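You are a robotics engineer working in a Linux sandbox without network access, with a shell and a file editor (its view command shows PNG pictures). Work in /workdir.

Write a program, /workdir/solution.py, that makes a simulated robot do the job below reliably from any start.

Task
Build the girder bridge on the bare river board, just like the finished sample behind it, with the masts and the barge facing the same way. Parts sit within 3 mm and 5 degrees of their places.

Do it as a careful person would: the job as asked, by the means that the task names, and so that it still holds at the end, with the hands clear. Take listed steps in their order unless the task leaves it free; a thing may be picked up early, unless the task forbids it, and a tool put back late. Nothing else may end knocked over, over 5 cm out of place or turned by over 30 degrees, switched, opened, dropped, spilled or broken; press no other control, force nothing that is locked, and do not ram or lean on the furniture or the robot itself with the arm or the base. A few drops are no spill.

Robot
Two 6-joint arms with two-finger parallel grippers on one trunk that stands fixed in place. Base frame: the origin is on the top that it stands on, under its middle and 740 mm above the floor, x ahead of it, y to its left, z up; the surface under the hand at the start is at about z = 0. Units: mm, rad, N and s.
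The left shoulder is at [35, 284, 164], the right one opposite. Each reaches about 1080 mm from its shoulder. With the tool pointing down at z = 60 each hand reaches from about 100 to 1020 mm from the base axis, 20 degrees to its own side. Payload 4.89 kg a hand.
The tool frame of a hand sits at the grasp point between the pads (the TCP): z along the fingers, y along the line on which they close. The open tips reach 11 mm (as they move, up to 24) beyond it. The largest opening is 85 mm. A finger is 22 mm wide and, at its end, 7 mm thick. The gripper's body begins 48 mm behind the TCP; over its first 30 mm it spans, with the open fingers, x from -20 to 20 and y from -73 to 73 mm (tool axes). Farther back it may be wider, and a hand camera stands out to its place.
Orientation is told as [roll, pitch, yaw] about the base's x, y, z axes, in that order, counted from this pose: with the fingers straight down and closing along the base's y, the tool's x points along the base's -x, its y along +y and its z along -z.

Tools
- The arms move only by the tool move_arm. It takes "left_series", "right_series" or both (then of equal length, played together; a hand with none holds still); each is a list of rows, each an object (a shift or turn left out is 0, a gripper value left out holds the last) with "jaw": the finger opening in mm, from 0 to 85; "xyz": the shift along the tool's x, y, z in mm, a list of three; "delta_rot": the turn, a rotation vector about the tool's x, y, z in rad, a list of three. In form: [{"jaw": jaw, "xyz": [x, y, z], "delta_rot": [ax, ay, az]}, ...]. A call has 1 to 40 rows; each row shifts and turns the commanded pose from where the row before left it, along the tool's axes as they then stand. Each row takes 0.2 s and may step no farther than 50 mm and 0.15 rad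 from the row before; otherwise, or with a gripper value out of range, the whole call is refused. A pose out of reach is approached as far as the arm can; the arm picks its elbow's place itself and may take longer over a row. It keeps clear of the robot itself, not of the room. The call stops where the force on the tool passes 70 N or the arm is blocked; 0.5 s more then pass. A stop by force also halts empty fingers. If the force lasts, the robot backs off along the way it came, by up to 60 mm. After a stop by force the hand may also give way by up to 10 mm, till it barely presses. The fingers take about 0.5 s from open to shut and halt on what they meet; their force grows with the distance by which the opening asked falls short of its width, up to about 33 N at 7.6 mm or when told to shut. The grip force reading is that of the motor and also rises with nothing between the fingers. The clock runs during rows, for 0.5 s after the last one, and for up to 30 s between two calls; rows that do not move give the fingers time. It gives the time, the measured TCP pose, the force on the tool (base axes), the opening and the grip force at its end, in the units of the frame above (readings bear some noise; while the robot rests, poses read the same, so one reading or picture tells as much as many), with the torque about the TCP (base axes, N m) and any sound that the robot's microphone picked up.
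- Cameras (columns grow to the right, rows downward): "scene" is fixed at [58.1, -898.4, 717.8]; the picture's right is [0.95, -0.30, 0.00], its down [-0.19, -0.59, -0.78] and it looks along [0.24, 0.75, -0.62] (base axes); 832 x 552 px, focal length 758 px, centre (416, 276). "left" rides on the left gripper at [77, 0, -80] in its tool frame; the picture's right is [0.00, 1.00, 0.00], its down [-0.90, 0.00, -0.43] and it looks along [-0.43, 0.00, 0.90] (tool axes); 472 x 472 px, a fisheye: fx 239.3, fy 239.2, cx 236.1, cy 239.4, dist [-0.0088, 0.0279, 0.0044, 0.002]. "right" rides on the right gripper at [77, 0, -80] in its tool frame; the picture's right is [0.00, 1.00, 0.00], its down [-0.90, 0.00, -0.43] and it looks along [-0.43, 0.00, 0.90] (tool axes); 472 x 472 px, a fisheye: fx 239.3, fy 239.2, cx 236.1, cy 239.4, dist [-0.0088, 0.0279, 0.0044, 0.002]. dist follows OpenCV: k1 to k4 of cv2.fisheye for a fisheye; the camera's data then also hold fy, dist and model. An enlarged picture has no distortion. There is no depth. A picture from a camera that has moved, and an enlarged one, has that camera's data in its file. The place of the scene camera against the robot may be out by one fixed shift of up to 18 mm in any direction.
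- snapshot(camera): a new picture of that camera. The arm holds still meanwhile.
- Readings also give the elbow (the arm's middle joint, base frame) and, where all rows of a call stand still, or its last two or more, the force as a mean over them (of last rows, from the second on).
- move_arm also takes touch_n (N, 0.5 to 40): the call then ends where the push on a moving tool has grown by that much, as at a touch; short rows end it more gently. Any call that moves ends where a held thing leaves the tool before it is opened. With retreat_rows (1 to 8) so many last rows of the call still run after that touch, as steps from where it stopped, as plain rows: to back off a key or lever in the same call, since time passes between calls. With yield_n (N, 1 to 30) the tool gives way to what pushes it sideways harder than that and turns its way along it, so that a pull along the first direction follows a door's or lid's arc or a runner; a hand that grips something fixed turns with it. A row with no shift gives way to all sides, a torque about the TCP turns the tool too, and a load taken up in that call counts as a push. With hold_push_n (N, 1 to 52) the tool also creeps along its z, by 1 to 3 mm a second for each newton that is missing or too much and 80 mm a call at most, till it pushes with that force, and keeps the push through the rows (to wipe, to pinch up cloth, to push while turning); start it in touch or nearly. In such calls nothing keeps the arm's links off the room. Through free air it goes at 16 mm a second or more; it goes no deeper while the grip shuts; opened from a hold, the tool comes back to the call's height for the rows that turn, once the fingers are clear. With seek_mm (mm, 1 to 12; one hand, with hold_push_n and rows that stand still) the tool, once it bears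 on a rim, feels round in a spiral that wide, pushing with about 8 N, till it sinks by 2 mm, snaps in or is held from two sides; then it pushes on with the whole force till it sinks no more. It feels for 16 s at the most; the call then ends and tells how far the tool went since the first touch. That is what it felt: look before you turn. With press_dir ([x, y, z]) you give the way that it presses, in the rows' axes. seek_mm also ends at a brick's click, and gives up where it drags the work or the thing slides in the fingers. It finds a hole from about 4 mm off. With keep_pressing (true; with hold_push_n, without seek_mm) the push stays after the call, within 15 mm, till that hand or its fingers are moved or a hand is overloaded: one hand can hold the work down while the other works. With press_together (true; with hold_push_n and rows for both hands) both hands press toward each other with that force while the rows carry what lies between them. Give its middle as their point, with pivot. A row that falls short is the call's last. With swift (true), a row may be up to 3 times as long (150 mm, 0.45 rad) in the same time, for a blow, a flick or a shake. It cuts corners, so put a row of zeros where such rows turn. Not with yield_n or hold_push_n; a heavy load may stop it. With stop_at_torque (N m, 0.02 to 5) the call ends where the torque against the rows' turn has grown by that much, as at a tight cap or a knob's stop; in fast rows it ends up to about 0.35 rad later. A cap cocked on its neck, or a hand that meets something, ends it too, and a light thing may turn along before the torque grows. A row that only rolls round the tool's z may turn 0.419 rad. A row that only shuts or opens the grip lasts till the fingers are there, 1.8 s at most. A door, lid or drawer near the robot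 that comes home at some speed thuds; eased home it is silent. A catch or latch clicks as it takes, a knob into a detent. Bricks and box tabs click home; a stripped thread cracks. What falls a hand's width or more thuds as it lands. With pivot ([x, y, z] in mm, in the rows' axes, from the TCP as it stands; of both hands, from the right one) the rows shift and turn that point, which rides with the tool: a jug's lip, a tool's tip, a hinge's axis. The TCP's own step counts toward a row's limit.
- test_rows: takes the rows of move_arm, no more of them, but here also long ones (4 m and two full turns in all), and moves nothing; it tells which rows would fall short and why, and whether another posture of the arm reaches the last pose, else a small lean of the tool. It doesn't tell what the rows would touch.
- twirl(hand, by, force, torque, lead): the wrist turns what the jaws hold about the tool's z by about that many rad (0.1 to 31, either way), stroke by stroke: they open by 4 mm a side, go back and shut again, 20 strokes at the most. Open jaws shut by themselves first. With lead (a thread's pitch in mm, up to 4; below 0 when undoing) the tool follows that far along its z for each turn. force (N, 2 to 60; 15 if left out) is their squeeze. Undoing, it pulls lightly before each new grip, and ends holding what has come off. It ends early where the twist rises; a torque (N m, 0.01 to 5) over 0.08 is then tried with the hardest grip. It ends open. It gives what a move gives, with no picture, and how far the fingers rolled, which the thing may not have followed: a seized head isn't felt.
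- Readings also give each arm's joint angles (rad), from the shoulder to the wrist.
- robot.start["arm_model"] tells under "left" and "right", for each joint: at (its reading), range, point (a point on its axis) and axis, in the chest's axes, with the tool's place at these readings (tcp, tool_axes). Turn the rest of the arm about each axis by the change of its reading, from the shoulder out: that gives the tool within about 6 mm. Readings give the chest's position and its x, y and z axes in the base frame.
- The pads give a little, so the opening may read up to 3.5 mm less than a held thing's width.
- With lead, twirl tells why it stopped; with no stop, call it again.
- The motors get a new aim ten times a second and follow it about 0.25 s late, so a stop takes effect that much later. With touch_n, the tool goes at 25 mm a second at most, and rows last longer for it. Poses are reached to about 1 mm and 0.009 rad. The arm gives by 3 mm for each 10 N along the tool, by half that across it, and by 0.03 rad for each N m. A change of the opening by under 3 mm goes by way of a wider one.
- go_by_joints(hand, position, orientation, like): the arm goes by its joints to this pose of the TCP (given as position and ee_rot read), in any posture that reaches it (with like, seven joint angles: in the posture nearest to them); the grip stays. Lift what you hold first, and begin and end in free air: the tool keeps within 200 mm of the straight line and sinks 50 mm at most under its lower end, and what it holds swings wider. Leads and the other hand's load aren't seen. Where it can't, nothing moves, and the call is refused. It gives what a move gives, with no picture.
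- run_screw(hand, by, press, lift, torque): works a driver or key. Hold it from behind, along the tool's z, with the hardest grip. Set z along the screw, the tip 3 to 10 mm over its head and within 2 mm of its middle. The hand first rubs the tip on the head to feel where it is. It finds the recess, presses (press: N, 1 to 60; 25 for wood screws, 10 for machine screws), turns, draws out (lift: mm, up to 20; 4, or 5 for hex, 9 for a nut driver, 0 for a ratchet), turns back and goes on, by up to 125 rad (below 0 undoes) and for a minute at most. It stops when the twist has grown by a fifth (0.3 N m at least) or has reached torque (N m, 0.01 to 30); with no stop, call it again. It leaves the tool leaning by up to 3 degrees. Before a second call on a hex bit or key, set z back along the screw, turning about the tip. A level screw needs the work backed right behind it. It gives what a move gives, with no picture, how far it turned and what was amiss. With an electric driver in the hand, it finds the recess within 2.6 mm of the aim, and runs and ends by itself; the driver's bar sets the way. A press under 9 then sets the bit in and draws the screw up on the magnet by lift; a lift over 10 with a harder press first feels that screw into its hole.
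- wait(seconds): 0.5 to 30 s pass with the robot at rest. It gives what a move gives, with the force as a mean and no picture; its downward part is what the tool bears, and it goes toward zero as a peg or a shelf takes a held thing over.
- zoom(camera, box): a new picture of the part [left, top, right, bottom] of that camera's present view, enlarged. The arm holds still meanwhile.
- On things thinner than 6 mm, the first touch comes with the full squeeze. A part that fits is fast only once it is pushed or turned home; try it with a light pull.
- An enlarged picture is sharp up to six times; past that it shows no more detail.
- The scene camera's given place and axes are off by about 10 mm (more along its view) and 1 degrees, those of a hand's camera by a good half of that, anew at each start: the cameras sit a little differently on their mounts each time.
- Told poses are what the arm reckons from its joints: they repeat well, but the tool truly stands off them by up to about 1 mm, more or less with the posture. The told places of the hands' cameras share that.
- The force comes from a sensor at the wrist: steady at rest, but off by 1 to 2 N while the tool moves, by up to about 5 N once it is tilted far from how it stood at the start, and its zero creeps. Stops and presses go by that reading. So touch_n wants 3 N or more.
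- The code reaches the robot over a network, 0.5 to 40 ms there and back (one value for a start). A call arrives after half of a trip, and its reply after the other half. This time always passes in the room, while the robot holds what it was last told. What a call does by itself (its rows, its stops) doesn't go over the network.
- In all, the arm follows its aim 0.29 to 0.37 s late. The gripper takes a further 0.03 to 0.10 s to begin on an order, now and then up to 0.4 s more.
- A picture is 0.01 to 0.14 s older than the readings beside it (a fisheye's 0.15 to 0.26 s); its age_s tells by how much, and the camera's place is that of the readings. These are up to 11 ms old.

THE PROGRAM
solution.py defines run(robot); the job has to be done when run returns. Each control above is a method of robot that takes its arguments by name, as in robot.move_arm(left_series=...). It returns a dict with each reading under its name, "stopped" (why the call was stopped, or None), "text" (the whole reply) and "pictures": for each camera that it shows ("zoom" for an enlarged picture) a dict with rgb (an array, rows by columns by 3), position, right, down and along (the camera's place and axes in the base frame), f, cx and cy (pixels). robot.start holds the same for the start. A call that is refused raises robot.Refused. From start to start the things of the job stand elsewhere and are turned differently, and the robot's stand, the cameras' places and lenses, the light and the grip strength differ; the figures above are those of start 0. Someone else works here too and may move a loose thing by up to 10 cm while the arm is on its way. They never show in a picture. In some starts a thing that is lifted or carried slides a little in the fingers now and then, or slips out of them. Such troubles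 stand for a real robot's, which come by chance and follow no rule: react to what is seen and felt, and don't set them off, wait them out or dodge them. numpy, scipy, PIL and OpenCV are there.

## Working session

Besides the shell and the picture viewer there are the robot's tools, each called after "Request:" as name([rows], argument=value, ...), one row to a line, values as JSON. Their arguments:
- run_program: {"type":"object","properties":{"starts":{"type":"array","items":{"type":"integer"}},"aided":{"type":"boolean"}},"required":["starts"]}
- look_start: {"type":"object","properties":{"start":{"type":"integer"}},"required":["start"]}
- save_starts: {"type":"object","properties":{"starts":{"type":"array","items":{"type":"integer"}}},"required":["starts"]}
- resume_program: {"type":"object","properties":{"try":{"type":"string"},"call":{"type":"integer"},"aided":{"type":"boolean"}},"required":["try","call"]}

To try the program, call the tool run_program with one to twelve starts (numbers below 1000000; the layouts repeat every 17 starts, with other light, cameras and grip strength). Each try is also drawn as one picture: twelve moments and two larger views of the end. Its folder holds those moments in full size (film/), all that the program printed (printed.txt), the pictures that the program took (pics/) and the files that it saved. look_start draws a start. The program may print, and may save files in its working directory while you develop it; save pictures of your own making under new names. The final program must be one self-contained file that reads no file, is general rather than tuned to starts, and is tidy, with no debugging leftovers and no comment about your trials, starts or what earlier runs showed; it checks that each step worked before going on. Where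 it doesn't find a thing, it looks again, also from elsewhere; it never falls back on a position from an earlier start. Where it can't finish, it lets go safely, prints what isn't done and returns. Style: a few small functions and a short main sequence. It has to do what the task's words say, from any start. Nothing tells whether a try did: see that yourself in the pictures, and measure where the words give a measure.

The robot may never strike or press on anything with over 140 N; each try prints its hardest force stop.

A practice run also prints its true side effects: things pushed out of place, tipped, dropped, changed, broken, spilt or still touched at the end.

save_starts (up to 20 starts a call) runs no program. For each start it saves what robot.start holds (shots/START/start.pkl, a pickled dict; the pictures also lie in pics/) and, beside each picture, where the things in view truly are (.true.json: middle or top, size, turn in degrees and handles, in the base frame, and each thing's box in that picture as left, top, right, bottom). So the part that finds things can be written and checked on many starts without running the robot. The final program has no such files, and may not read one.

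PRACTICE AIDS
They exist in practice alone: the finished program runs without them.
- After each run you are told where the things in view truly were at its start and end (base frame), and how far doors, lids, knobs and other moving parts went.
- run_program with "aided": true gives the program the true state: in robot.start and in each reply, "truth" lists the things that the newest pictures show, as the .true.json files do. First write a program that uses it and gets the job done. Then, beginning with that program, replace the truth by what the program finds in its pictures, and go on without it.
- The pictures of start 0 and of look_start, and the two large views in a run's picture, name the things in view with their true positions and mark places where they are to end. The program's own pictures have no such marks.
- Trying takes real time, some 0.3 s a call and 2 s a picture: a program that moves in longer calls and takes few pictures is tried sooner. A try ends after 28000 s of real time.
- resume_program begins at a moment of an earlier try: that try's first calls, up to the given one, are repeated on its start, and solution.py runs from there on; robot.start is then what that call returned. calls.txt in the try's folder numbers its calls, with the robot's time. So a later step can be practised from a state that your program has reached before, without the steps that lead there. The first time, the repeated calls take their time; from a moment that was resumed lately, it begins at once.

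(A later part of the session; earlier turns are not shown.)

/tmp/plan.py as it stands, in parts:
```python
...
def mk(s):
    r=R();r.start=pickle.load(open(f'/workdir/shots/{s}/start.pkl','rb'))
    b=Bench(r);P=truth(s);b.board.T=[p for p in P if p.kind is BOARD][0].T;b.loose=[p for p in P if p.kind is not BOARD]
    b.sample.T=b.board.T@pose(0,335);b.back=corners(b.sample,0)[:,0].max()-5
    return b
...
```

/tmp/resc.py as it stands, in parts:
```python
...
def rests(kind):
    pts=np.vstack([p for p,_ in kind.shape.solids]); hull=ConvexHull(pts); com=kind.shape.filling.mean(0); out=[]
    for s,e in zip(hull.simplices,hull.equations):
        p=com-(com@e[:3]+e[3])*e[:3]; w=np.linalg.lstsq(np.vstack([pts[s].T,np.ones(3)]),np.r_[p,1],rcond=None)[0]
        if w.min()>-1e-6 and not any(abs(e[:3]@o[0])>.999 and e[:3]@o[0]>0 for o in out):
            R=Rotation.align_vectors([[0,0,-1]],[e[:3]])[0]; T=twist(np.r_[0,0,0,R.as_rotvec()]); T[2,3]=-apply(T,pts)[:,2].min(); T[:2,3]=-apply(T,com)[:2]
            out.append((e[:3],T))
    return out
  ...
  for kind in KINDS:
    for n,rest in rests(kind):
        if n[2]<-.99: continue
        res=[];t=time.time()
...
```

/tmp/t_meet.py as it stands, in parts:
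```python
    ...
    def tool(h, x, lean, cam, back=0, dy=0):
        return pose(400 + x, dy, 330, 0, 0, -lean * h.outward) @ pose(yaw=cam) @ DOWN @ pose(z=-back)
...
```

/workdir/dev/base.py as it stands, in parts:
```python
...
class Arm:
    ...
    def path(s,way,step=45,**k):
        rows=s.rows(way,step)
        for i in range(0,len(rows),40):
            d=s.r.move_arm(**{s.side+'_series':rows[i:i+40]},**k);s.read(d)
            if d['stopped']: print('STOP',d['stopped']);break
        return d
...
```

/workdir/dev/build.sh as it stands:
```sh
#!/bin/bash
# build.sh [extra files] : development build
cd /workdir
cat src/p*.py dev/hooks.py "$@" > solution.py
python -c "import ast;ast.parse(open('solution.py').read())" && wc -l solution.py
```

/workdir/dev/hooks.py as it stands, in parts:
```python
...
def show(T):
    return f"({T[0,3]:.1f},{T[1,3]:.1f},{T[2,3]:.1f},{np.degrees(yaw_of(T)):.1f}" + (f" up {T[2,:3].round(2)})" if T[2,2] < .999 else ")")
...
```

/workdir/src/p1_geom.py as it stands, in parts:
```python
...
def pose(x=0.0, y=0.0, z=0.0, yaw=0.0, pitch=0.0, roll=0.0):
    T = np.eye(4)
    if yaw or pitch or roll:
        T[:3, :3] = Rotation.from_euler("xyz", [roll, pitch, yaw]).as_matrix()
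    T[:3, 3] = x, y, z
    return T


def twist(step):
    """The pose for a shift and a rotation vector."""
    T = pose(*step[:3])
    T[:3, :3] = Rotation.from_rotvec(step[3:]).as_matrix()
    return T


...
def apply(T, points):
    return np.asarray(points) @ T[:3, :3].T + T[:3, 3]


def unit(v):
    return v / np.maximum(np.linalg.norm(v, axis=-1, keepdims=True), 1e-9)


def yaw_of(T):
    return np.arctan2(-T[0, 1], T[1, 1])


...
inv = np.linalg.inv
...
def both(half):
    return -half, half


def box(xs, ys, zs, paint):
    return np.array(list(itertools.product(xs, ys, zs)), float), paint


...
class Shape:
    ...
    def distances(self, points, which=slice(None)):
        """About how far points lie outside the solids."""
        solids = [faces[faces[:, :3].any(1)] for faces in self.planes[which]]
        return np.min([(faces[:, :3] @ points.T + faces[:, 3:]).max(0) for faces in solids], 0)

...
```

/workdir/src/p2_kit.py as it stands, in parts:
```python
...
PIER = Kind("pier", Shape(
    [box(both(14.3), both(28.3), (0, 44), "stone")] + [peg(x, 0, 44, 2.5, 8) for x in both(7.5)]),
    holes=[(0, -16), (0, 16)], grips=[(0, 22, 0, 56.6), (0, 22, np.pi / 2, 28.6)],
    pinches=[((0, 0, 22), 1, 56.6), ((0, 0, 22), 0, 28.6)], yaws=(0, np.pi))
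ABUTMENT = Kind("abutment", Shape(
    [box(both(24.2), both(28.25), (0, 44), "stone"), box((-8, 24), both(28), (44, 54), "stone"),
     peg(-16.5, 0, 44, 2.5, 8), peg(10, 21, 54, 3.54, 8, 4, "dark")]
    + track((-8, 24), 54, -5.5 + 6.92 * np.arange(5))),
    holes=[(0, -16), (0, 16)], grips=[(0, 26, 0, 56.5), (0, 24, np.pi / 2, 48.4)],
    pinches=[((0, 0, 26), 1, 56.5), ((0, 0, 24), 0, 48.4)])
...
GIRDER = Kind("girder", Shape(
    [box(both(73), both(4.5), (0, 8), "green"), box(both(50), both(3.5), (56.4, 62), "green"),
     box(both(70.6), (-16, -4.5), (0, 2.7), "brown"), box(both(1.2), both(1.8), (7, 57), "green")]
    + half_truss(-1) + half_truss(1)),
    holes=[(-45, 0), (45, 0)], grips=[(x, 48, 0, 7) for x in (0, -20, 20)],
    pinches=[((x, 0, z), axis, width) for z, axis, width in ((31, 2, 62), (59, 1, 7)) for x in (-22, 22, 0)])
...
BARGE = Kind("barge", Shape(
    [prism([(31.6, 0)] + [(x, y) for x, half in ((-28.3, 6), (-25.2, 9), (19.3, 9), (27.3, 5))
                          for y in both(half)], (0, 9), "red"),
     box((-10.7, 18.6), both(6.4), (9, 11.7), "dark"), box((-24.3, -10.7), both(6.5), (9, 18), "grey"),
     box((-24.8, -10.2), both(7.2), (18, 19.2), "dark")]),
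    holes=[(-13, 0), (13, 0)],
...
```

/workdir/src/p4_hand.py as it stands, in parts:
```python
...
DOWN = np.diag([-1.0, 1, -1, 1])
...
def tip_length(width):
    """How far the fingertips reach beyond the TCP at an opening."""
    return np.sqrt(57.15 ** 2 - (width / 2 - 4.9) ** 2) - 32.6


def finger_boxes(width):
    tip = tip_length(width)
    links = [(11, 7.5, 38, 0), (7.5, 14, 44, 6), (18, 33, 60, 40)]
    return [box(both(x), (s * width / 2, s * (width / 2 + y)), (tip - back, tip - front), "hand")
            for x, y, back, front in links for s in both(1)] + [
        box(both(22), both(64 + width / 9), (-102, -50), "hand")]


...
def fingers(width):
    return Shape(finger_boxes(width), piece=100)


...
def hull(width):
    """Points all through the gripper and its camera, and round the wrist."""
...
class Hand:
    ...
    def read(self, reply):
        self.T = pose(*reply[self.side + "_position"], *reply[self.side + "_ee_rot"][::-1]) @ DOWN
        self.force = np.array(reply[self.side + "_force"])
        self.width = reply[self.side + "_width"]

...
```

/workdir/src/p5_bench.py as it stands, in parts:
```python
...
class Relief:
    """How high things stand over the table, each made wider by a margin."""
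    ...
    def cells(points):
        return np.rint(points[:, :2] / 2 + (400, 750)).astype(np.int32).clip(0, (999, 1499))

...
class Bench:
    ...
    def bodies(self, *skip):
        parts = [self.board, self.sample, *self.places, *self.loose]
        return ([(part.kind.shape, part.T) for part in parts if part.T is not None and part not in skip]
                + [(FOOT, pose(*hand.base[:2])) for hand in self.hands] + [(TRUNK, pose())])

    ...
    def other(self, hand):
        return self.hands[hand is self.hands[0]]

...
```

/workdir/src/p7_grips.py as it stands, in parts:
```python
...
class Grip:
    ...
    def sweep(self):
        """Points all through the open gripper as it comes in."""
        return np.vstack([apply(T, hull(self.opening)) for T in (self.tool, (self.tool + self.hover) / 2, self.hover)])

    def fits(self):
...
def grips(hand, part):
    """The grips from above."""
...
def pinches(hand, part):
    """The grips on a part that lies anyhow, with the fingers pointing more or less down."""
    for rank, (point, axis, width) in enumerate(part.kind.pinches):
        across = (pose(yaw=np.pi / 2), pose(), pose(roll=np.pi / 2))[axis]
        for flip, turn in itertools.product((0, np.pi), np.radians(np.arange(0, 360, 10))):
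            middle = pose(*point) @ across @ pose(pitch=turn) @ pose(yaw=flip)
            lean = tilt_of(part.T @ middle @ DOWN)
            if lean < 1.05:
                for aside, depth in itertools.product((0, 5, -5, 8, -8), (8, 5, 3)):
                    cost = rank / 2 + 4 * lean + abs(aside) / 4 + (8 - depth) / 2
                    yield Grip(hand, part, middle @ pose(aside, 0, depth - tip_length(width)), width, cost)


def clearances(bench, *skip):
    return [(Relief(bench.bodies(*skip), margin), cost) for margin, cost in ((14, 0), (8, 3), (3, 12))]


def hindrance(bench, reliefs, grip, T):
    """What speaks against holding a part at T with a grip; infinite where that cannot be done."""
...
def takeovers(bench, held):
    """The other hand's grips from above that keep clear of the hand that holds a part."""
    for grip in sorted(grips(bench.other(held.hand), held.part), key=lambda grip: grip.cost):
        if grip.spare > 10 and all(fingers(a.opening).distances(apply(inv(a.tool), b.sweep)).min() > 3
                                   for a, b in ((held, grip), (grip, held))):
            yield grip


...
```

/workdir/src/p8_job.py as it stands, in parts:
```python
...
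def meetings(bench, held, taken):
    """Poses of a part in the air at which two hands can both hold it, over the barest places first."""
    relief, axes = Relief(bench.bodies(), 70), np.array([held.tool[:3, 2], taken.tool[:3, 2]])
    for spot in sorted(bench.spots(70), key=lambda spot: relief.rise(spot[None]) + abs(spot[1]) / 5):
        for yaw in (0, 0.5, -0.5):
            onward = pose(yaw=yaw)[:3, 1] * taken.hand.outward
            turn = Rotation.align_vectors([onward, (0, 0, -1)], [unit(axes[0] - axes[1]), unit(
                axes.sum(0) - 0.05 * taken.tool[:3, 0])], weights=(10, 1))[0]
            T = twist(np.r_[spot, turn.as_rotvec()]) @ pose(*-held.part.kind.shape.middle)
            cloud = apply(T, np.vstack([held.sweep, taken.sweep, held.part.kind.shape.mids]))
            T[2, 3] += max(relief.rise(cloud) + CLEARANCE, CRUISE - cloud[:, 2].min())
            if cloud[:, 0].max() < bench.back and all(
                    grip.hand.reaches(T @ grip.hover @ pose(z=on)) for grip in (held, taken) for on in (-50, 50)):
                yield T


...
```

```bash
cd /workdir; python - <<'E'
def sub(f,a,b):
    s=open(f).read(); assert s.count(a)==1,(f,a,s.count(a)); open(f,'w').write(s.replace(a,b))
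f='src/p7_grips.py'
sub(f,'''        """Points all through the open gripper as it comes in."""
        return np.vstack([apply(T, hull(self.opening)) for T in (self.tool, (self.tool + self.hover) / 2, self.hover)])
''','''        """Points all through the gripper as it comes in and closes."""
        way = [apply(T, hull(self.opening)) for T in (self.hover, (self.tool + self.hover) / 2, self.tool)]
        return np.vstack([*way, apply(self.tool, hull(round(self.width)))])
''')
sub(f,'''        if grip.spare > 10 and all(fingers(a.opening).distances(apply(inv(a.tool), b.sweep)).min() > 3
                                   for a, b in ((held, grip), (grip, held))):
''','''        if grip.spare > 10 and all(fingers(width).distances(apply(inv(a.tool), b.sweep)).min() > 2.5
                                   for a, b in ((held, grip), (grip, held)) for width in (a.opening, round(a.width))):
''')
f='src/p8_job.py'
sub(f,'''        for yaw in (0, 0.5, -0.5):
            onward = pose(yaw=yaw)[:3, 1] * taken.hand.outward
            turn = Rotation.align_vectors([onward, (0, 0, -1)], [unit(axes[0] - axes[1]), unit(
                axes.sum(0) - 0.05 * taken.tool[:3, 0])], weights=(10, 1))[0]
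            T = twist(np.r_[spot, turn.as_rotvec()]) @ pose(*-held.part.kind.shape.middle)
''','''        for pitch, yaw in itertools.product((0, 0.7, -0.7), (0, 0.5, -0.5)):
            T = pose(*spot, yaw, pitch) @ twist(np.r_[0, 0, 0, turn.as_rotvec()]) @ pose(*-shape.middle)
''')
sub(f,'''    relief, axes = Relief(bench.bodies(), 70), np.array([held.tool[:3, 2], taken.tool[:3, 2]])
''','''    relief, shape = Relief(bench.bodies(), 70), held.part.kind.shape
    giving, taking = held.tool[:3, 2], taken.tool[:3, 2]
    turn = Rotation.align_vectors([(0, taken.hand.outward, 0), (0, 0, -1)],
                                  unit(np.array([giving - taking, giving + taking - taken.tool[:3, 0] / 20])))[0]
''')
sub(f,"taken.sweep, held.part.kind.shape.mids]","taken.sweep, shape.mids]")
sub('/tmp/resc.py',"    for n,rest in rests(kind):\n        if n[2]<-.99: continue","    for n,rest in rests(kind):\n        if n[2]<-.99 or (kind not in (BARGE,GIRDER) and n[2]<.999): continue")
E
export OMP_NUM_THREADS=1 OPENBLAS_NUM_THREADS=1; (timeout 500 python /tmp/resc.py > /tmp/o1 2>&1 & python /tmp/plan.py 0 1 2 3 4 5 6 7 8 9 10 11 12 13 14 15 16 | sed 's/\[[^]]*\]//g' > /tmp/o2; wait); cat /tmp/o1; grep -c NONE /tmp/o2; head -4 /tmp/o2; dev/build.sh
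```

```text
deck [-0. -0.  1.] l w58 c1 lean0 pass c0 a180 [406. -23. 233.] | l w58 c1 lean0 pass c0 a180 [410. -22. 176.] | l w58 c0 lean0 pass c1 a180 [410. -22. 182.] 2s
girder [ 0.  -1.   0.2] NONE | NONE | NONE 8s
girder [-0.9  0.   0.4] l w7 c5 lean53 stand60 True | r w7 c5 lean53 stand60 True | l w7 c2 lean3 pass c1 a110 [404.  -2. 159.] 3s
girder [0.9 0.  0.4] l w7 c2 lean3 pass c2 a110 [416.  -2. 160.] | l w7 c5 lean53 stand60 True | l w7 c5 lean53 stand60 True 2s
girder [0. 1. 0.] NONE | NONE | NONE 9s
girder [-0. -0.  1.] NONE | NONE | NONE 8s
brace [0. 0. 1.] l w58 c3 lean0 pass c0 a180 [410. -25. 165.] | l w58 c2 lean0 pass c0 a180 [410. -25. 165.] | l w58 c2 lean0 pass c0 a180 [410. -25. 165.] 1s
barge [ 0.2 -0.   1. ] l w18 c1 lean4 pass c2 a170 [410. -20. 159.] | l w18 c1 lean4 pass c2 a170 [410. -20. 159.] | l w18 c1 lean4 pass c2 a170 [410. -20. 159.] 1s
barge [-1.  0.  0.] l w12 c1 lean0 pass c1 a90 [410. -24. 120.] | l w12 c0 lean0 pass c1 a90 [410. -24. 120.] | l w12 c0 lean0 pass c1 a90 [410. -24. 120.] 2s
barge [-0.9  0.   0.3] l w18 c2 lean1 pass c1 a110 [410. -23. 140.] | l w18 c2 lean1 pass c1 a110 [410. -23. 140.] | l w18 c2 lean1 pass c1 a110 [410. -23. 140.] 2s
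barge [-0. -1. -0.] l w60 c4 lean0 pass c0 a90 [408. -23. 115.] | l w60 c4 lean0 pass c0 a90 [408. -23. 115.] | l w60 c4 lean0 pass c0 a90 [408. -23. 115.] 4s
barge [-0.  1.  0.] l w60 c4 lean0 pass c0 a90 [408. -23. 120.] | l w60 c4 lean0 pass c0 a90 [408. -23. 120.] | l w60 c4 lean0 pass c0 a90 [408. -23. 120.] 4s
mast [0. 0. 1.] l w18 c2 lean0 pass c0 a180 [404.  13. 165.] | l w18 c2 lean0 pass c0 a180 [404.  13. 165.] | l w18 c2 lean0 pass c0 a180 [404.  13. 165.] 2s
0
0 pie:l abu:l abu:l bar:l8/0/0 dec:l dec:l0/3/0 gir:l gir:l gir:l gir:l bra:r bra:r0/3/0 mas:r mas:r 6 4
1 pie:l abu:l abu:l1/0/0 bar:l8/3/0 dec:l dec:l1/3/0 gir:l gir:l gir:l gir:r bra:r bra:r mas:r mas:r 6 4
2 pie:l abu:l abu:l bar:l8/0/0 dec:l dec:l1/0/0 gir:l gir:l gir:l gir:r bra:r bra:l mas:l mas:l 6 4
3 pie:l1/0/0 abu:l abu:r bar:r0/12/12 dec:r dec:r gir:r gir:r gir:r gir:l bra:l bra:r mas:r mas:r 7 4
1705 solution.py
```

```bash
cd /workdir; python - <<'E'
def sub(f,a,b):
    s=open(f).read(); assert s.count(a)==1,(f,a,s.count(a)); open(f,'w').write(s.replace(a,b))
f='src/p7_grips.py'
sub(f,'''        """Points all through the gripper as it comes in and closes."""
        way = [apply(T, hull(self.opening)) for T in (self.hover, (self.tool + self.hover) / 2, self.tool)]
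        return np.vstack([*way, apply(self.tool, hull(round(self.width)))])
''','''        """Points all through the open gripper as it comes in, as far as its tips reach once closed."""
        deepest = self.tool @ pose(z=tip_length(self.width) - tip_length(self.opening))
        return np.vstack([apply(T, hull(self.opening)) for T in (self.hover, (self.hover + deepest) / 2, deepest)])

    def clear_of(self, other):
        """Whether the fingers, open or closed, keep off those of another grip on the part."""
        points = apply(inv(self.tool), np.vstack([other.sweep, apply(other.tool, hull(round(other.width)))]))
        return all(fingers(width).distances(points).min() > 2.5 for width in (self.opening, round(self.width)))
''')
sub(f,'''        if grip.spare > 10 and all(fingers(width).distances(apply(inv(a.tool), b.sweep)).min() > 2.5
                                   for a, b in ((held, grip), (grip, held)) for width in (a.opening, round(a.width))):
''','''        if grip.clear_of(held) and held.clear_of(grip):
''')
sub(f,"(8, 5, 3)):","(8, 5, 3.5, 2.5, 1.5)):")
E
export OMP_NUM_THREADS=1 OPENBLAS_NUM_THREADS=1; (timeout 500 python /tmp/resc.py > /tmp/o1 2>&1 & python /tmp/plan.py 0 1 2 3 4 5 6 7 8 9 10 11 12 13 14 15 16 | sed 's/\[[^]]*\]//g' > /tmp/o2; wait); cat /tmp/o1; grep -c NONE /tmp/o2; grep -o "bar:[^ ]*" /tmp/o2 | tr '\n' ' '; dev/build.sh
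```

```text
deck [-0. -0.  1.] l w58 c1 lean0 pass c0 a180 [406. -23. 233.] | l w58 c1 lean0 pass c0 a180 [410. -22. 176.] | l w58 c0 lean0 pass c1 a180 [410. -22. 182.] 1s
girder [ 0.  -1.   0.2] NONE | NONE | NONE 9s
girder [-0.9  0.   0.4] l w7 c5 lean53 stand60 True | r w7 c5 lean53 stand60 True | l w7 c2 lean3 pass c1 a110 [404.  -2. 159.] 2s
girder [0.9 0.  0.4] l w7 c2 lean3 pass c2 a110 [416.  -2. 160.] | l w7 c5 lean53 stand60 True | l w7 c5 lean53 stand60 True 2s
girder [0. 1. 0.] l w62 c4 lean1 pass c1 a90 [401. -12. 112.] | l w62 c4 lean1 pass c1 a90 [401. -12. 112.] | l w62 c4 lean1 pass c1 a90 [401. -12. 112.] 3s
girder [-0. -0.  1.] NONE | NONE | NONE 10s
brace [0. 0. 1.] l w58 c3 lean0 pass c0 a180 [410. -25. 165.] | l w58 c3 lean0 pass c0 a180 [410. -25. 165.] | l w58 c3 lean0 pass c0 a180 [410. -25. 165.] 1s
barge [ 0.2 -0.   1. ] l w18 c1 lean4 pass c2 a170 [410. -20. 159.] | l w18 c1 lean4 pass c2 a170 [410. -20. 159.] | l w18 c1 lean4 pass c2 a170 [410. -20. 159.] 1s
barge [-1.  0.  0.] l w18 c10 lean60 stand30 True | l w18 c8 lean30 stand60 True | l w18 c8 lean30 stand60 True 2s
barge [-0.9  0.   0.3] l w18 c10 lean49 stand60 True | r w18 c10 lean49 stand60 True | l w18 c2 lean1 pass c1 a110 [410. -23. 140.] 2s
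barge [-0. -1. -0.] l w60 c4 lean0 pass c0 a90 [408. -23. 116.] | l w60 c4 lean0 pass c0 a90 [408. -23. 116.] | l w60 c4 lean0 pass c0 a90 [408. -23. 116.] 5s
barge [-0.  1.  0.] l w60 c4 lean0 pass c0 a90 [408. -23. 121.] | l w60 c4 lean0 pass c0 a90 [408. -23. 121.] | l w60 c4 lean0 pass c0 a90 [408. -23. 121.] 5s
mast [0. 0. 1.] l w18 c2 lean0 pass c0 a180 [404.  13. 165.] | l w18 c2 lean0 pass c0 a180 [404.  13. 165.] | l w18 c2 lean0 pass c0 a180 [404.  13. 165.] 2s
1
bar:l1/0/3 bar:l0/0/3 bar:l0/0/3 bar:NONE bar:r1/0/3 bar:r0/3/3 bar:r4/0/3 bar:l3/0/12 bar:r0/3/3 bar:l4/3/3 bar:l1/3/3 bar:l0/0/3 bar:l0/0/3 bar:r4/3/3 bar:l0/0/3 bar:l3/0/12 bar:r1/0/3 1709 solution.py
```

```bash
cd /workdir; sed -i 's/(8, 5, 3.5, 2.5, 1.5)):/(8, 5, 3, 2, 1, 0)):/' src/p7_grips.py; cat > /tmp/b3.py <<'E'
import sys; sys.path.insert(0,'/tmp')
from plan import *
b=mk(3)
for pl in b.places[:3]:
    pl.T=b.board.T@pl.seat
b.loose=[p for p in b.loose if p.kind not in (PIER,ABUTMENT)]
p=[p for p in b.loose if p.kind is BARGE][0];goal=b.board.T@b.places[3].seat
print(show(p.T),b.back)
rl=clearances(b,p);h=b.hands[1]
for g in grips(h,p):
    if g.spare<12: continue
    out=[]
    for T in (p.T,goal):
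        c=apply(T,g.sweep);r=rl[2][0];d=r.heights[tuple(r.cells(c).T[::-1])]-c[:,2];i=d.argmax()
        out.append(f"{hindrance(b,rl,g,T)} rise {d[i]:.1f} at {apply(inv(T@g.tool),c[i]).round()} xmax {c[:,0].max():.0f}")
    print(f"{g.cost:.1f} yaw {np.degrees(yaw_of(p.T@g.tool@DOWN)):.0f}",' | '.join(out))
E
python /tmp/b3.py
```

```text
(556.9,-82.4,0.0,-87.0) 728.0
0.0 yaw -87 inf rise 0.8 at [-18.  48. -16.] xmax 625 | 3 rise -1.2 at [-11. -22.  24.] xmax 348
4.5 yaw -87 inf rise 4.7 at [-18.  48. -16.] xmax 628 | 3 rise -1.2 at [-11. -22.  24.] xmax 348
4.5 yaw -87 inf rise 4.7 at [ 18.  48. -16.] xmax 624 | 3 rise -1.2 at [ 11. -22.  24.] xmax 348
8.2 yaw -87 inf rise 40.5 at [-22.  67. -49.] xmax 629 | 3 rise -1.2 at [-11. -22.  24.] xmax 348
8.2 yaw -87 inf rise 52.4 at [105. -15. -71.] xmax 623 | 12 rise -1.2 at [ 11. -22.  24.] xmax 348
0.0 yaw 93 inf rise 0.8 at [-18. -48. -16.] xmax 625 | 3 rise -1.2 at [-11.  15.  24.] xmax 348
4.5 yaw 93 inf rise 4.7 at [-18. -48. -16.] xmax 624 | 3 rise -1.2 at [-11.  15.  24.] xmax 348
4.5 yaw 93 inf rise 4.7 at [ 18. -48. -16.] xmax 628 | 3 rise -1.2 at [11. 15. 24.] xmax 348
8.2 yaw 93 inf rise 18.7 at [-22.  12. -57.] xmax 623 | 12 rise -1.2 at [-11.  15.  24.] xmax 348
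8.2 yaw 93 inf rise 40.5 at [ 22. -67. -49.] xmax 629 | 3 rise -1.2 at [11. 15. 24.] xmax 348
1.0 yaw -87 inf rise 0.8 at [-18.  48. -16.] xmax 625 | 3 rise -1.2 at [-11. -22.  24.] xmax 348
5.5 yaw -87 inf rise 4.7 at [-18.  48. -16.] xmax 627 | 3 rise -1.2 at [-11. -22.  24.] xmax 348
5.5 yaw -87 inf rise 21.2 at [105. -15. -71.] xmax 623 | 12 rise -1.2 at [ 11. -22.  24.] xmax 348
9.2 yaw -87 inf rise 21.5 at [-22.  67. -72.] xmax 629 | 3 rise -1.2 at [-11. -22.  24.] xmax 348
9.2 yaw -87 inf rise 44.6 at [ 90. -15. -71.] xmax 622 | inf rise 12.4 at [ 18. -48. -16.] xmax 348
1.0 yaw 93 inf rise 0.8 at [-18. -48. -16.] xmax 625 | 3 rise -1.2 at [-11.  15.  24.] xmax 348
5.5 yaw 93 inf rise 4.7 at [-18. -48. -16.] xmax 623 | 12 rise -1.2 at [-11.  15.  24.] xmax 348
5.5 yaw 93 inf rise 4.7 at [ 18. -48. -16.] xmax 627 | 3 rise -1.2 at [11. 15. 24.] xmax 348
9.2 yaw 93 inf rise 37.3 at [-18.  15. -36.] xmax 622 | inf rise 12.4 at [-18.  28. -16.] xmax 348
9.2 yaw 93 inf rise 21.5 at [ 22. -67. -72.] xmax 629 | 3 rise -1.2 at [11. 15. 24.] xmax 348
2.0 yaw -87 inf rise 0.8 at [-18.  48. -16.] xmax 626 | 3 rise -1.2 at [-11. -22.  24.] xmax 348
6.5 yaw -87 inf rise 23.3 at [-22.  67. -57.] xmax 628 | 3 rise -1.2 at [-11. -22.  24.] xmax 348
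6.5 yaw -87 inf rise 5.8 at [ 53. -15. -71.] xmax 625 | 3 rise -1.2 at [ 11. -22.  24.] xmax 348
10.2 yaw -87 inf rise 40.5 at [-22.  67. -49.] xmax 630 | 3 rise -1.2 at [-11. -22.  24.] xmax 348
10.2 yaw -87 inf rise 34.8 at [105. -15. -92.] xmax 624 | 3 rise -1.2 at [ 11. -22.  24.] xmax 348
2.0 yaw 93 inf rise 0.8 at [-18. -48. -16.] xmax 626 | 3 rise -1.2 at [-11.  15.  24.] xmax 348
6.5 yaw 93 inf rise 4.7 at [-18. -48. -16.] xmax 625 | 3 rise -1.2 at [-11.  15.  24.] xmax 348
6.5 yaw 93 inf rise 23.3 at [ 22. -67. -57.] xmax 628 | 3 rise -1.2 at [11. 15. 24.] xmax 348
10.2 yaw 93 inf rise 15.1 at [-30.  15. -69.] xmax 624 | 3 rise -1.2 at [-11.  15.  24.] xmax 348
10.2 yaw 93 inf rise 40.5 at [ 22. -67. -49.] xmax 630 | 3 rise -1.2 at [11. 15. 24.] xmax 348
3.0 yaw 3 inf rise 44.8 at [ 18.  62. -21.] xmax 621 | 12 rise -1.2 at [-11. -43.  19.] xmax 386
7.5 yaw 3 inf rise 83.5 at [-57. -15. -82.] xmax 702 | 0 rise -1.2 at [-11. -44.  19.] xmax 355
7.5 yaw 3 inf rise 44.4 at [  4.  62. -21.] xmax 583 | inf rise 6.7 at [ 18.  49. -21.] xmax 433
11.2 yaw 3 inf rise 103.3 at [-57. -15. -82.] xmax 759 | 0 rise -1.2 at [-11. -43.  19.] xmax 325
11.2 yaw 3 inf rise 43.1 at [ -4.  62. -21.] xmax 569 | inf rise 13.5 at [  7.  50. -13.] xmax 483
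3.0 yaw -177 inf rise 78.5 at [ 83. -15. -69.] xmax 663 | 12 rise -1.2 at [-11. -44.  19.] xmax 344
7.5 yaw -177 inf rise 44.4 at [ -4. -69. -21.] xmax 632 | inf rise 6.7 at [-18. -69. -21.] xmax 425
7.5 yaw -177 inf rise 106.9 at [ 98. -15. -69.] xmax 709 | 0 rise -1.2 at [ 11. -44.  19.] xmax 306
11.2 yaw -177 inf rise 43.1 at [  4. -69. -21.] xmax 602 | inf rise 13.5 at [ -7. -50. -13.] xmax 483
11.2 yaw -177 inf rise 140.5 at [105. -15. -69.] xmax 759 | 0 rise -1.2 at [ 11. -44.  19.] xmax 290
```

```bash
cd /workdir; sed -i 's/links = \[(11, 7.5, 38, 0), (7.5, 14, 44, 6), (18, 33, 60, 40)\]/links = [(11, 7.5, 38, 0), (7.5, 14, 44, 6), (18, 20, 60, 39), (16, 33, 60, 44)]/' src/p4_hand.py; export OMP_NUM_THREADS=1 OPENBLAS_NUM_THREADS=1; (timeout 500 python /tmp/resc.py > /tmp/o1 2>&1 & python /tmp/plan.py 0 1 2 3 4 5 6 7 8 9 10 11 12 13 14 15 16 | sed 's/\[[^]]*\]//g' > /tmp/o2; wait); grep "girder\|barge" /tmp/o1; grep -c NONE /tmp/o2; grep -o "bar:[^ ]*" /tmp/o2 | tr '\n' ' '; dev/build.sh
```

```text
girder [ 0.  -1.   0.2] NONE | NONE | NONE 13s
girder [-0.9  0.   0.4] l w7 c5 lean53 stand60 True | r w7 c5 lean53 stand60 True | l w7 c2 lean3 pass c1 a110 [404.  -2. 159.] 2s
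girder [0.9 0.  0.4] l w7 c2 lean3 pass c2 a110 [416.  -2. 160.] | l w7 c5 lean53 stand60 True | l w7 c5 lean53 stand60 True 2s
girder [0. 1. 0.] l w62 c4 lean1 pass c1 a90 [401. -12. 112.] | l w62 c4 lean1 pass c1 a90 [401. -12. 112.] | l w62 c4 lean1 pass c1 a90 [401. -12. 112.] 3s
girder [-0. -0.  1.] NONE | NONE | NONE 12s
barge [ 0.2 -0.   1. ] l w18 c1 lean4 pass c2 a170 [410. -20. 159.] | l w18 c1 lean4 pass c2 a170 [410. -20. 159.] | l w18 c1 lean4 pass c2 a170 [410. -20. 159.] 1s
barge [-1.  0.  0.] l w18 c10 lean60 stand30 True | l w18 c9 lean30 stand60 True | l w18 c9 lean30 stand60 True 2s
barge [-0.9  0.   0.3] l w18 c10 lean49 stand60 True | r w18 c10 lean49 stand60 True | l w18 c2 lean1 pass c1 a110 [410. -23. 140.] 2s
barge [-0. -1. -0.] l w60 c4 lean0 pass c0 a90 [408. -23. 116.] | l w60 c4 lean0 pass c0 a90 [408. -23. 116.] | l w60 c4 lean0 pass c0 a90 [408. -23. 116.] 5s
barge [-0.  1.  0.] l w60 c4 lean0 pass c0 a90 [408. -23. 121.] | l w60 c4 lean0 pass c0 a90 [408. -23. 121.] | l w60 c4 lean0 pass c0 a90 [408. -23. 121.] 5s
0
bar:l1/0/3 bar:l0/0/3 bar:l0/0/3 bar:r0/12/3 bar:r0/0/3 bar:r0/3/3 bar:r4/0/3 bar:l3/0/12 bar:r0/3/3 bar:l0/0/3 bar:l1/3/3 bar:l0/0/3 bar:l0/0/3 bar:r2/0/3 bar:l0/0/3 bar:l4/3/3 bar:r0/0/3 1709 solution.py
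```

```bash
cd /workdir; python - <<'E'
def sub(f,a,b):
    s=open(f).read(); assert s.count(a)==1,(f,a,s.count(a)); open(f,'w').write(s.replace(a,b))
f='src/p7_grips.py'
sub(f,'''        """Points all through the open gripper as it comes in, as far as its tips reach once closed."""
        deepest = self.tool @ pose(z=tip_length(self.width) - tip_length(self.opening))
        return np.vstack([apply(T, hull(self.opening)) for T in (self.hover, (self.hover + deepest) / 2, deepest)])
''','''        """Points all through the open gripper as it comes in, and on its tips once they are closed."""
        tips = box(both(11), both(self.width / 2 + 7.5), [tip_length(self.width)], "")[0]
        way = [apply(T, hull(self.opening)) for T in (self.hover, (self.hover + self.tool) / 2, self.tool)]
        return np.vstack([*way, apply(self.tool, tips)])
''')
E
export OMP_NUM_THREADS=1 OPENBLAS_NUM_THREADS=1; (timeout 500 python /tmp/resc.py > /tmp/o1 2>&1 & python /tmp/plan.py 0 3 7 15 | sed 's/\[[^]]*\]//g' > /tmp/o2; wait); grep "girder\|barge" /tmp/o1; cat /tmp/o2; dev/build.sh
```

```text
girder [ 0.  -1.   0.2] l w62 c5 lean12 pass c1 a90 [409.  -2. 114.] | l w62 c5 lean12 pass c1 a90 [409.  -2. 114.] | l w62 c5 lean12 pass c1 a90 [409.  -2. 114.] 5s
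girder [-0.9  0.   0.4] l w7 c5 lean53 stand60 True | r w7 c5 lean53 stand60 True | l w7 c2 lean3 pass c1 a110 [404.  -2. 159.] 3s
girder [0.9 0.  0.4] l w7 c2 lean3 pass c2 a110 [416.  -2. 160.] | l w7 c5 lean53 stand60 True | l w7 c5 lean53 stand60 True 3s
girder [0. 1. 0.] l w62 c4 lean1 pass c1 a90 [401. -12. 110.] | l w62 c4 lean1 pass c1 a90 [401. -12. 110.] | l w62 c4 lean1 pass c1 a90 [401. -12. 110.] 4s
girder [-0. -0.  1.] NONE | NONE | NONE 15s
barge [ 0.2 -0.   1. ] l w18 c1 lean4 pass c2 a170 [410. -20. 159.] | l w18 c1 lean4 pass c2 a170 [410. -20. 159.] | l w18 c1 lean4 pass c2 a170 [410. -20. 159.] 2s
barge [-1.  0.  0.] l w18 c10 lean60 stand30 True | l w18 c9 lean30 stand60 True | l w18 c9 lean30 stand60 True 3s
barge [-0.9  0.   0.3] l w18 c10 lean49 stand60 True | r w18 c10 lean49 stand60 True | l w18 c2 lean1 pass c1 a110 [410. -23. 140.] 3s
barge [-0. -1. -0.] l w60 c4 lean0 pass c0 a90 [408. -23. 115.] | l w60 c4 lean0 pass c0 a90 [408. -23. 115.] | l w60 c4 lean0 pass c0 a90 [408. -23. 115.] 6s
barge [-0.  1.  0.] l w60 c4 lean0 pass c0 a90 [408. -23. 120.] | l w60 c4 lean0 pass c0 a90 [408. -23. 120.] | l w60 c4 lean0 pass c0 a90 [408. -23. 120.] 6s
0 pie:l abu:l abu:l bar:l1/0/3 dec:l dec:l0/3/0 gir:l gir:l gir:l gir:l bra:r bra:r0/3/0 mas:r mas:r 7 4
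3 pie:l1/0/0 abu:l abu:r bar:r0/12/3 dec:r dec:r gir:r gir:r gir:r gir:l bra:l bra:r mas:r mas:r 8 5
7 pie:l abu:l abu:l bar:l3/0/12 dec:l dec:l2/3/0 gir:l gir:l gir:r gir:r bra:r bra:l mas:l mas:l 7 4
15 pie:l abu:l abu:l4/0/0 bar:l4/3/3 dec:l dec:l gir:l gir:l gir:l gir:l bra:r bra:r mas:r mas:r 8 5
1710 solution.py
```

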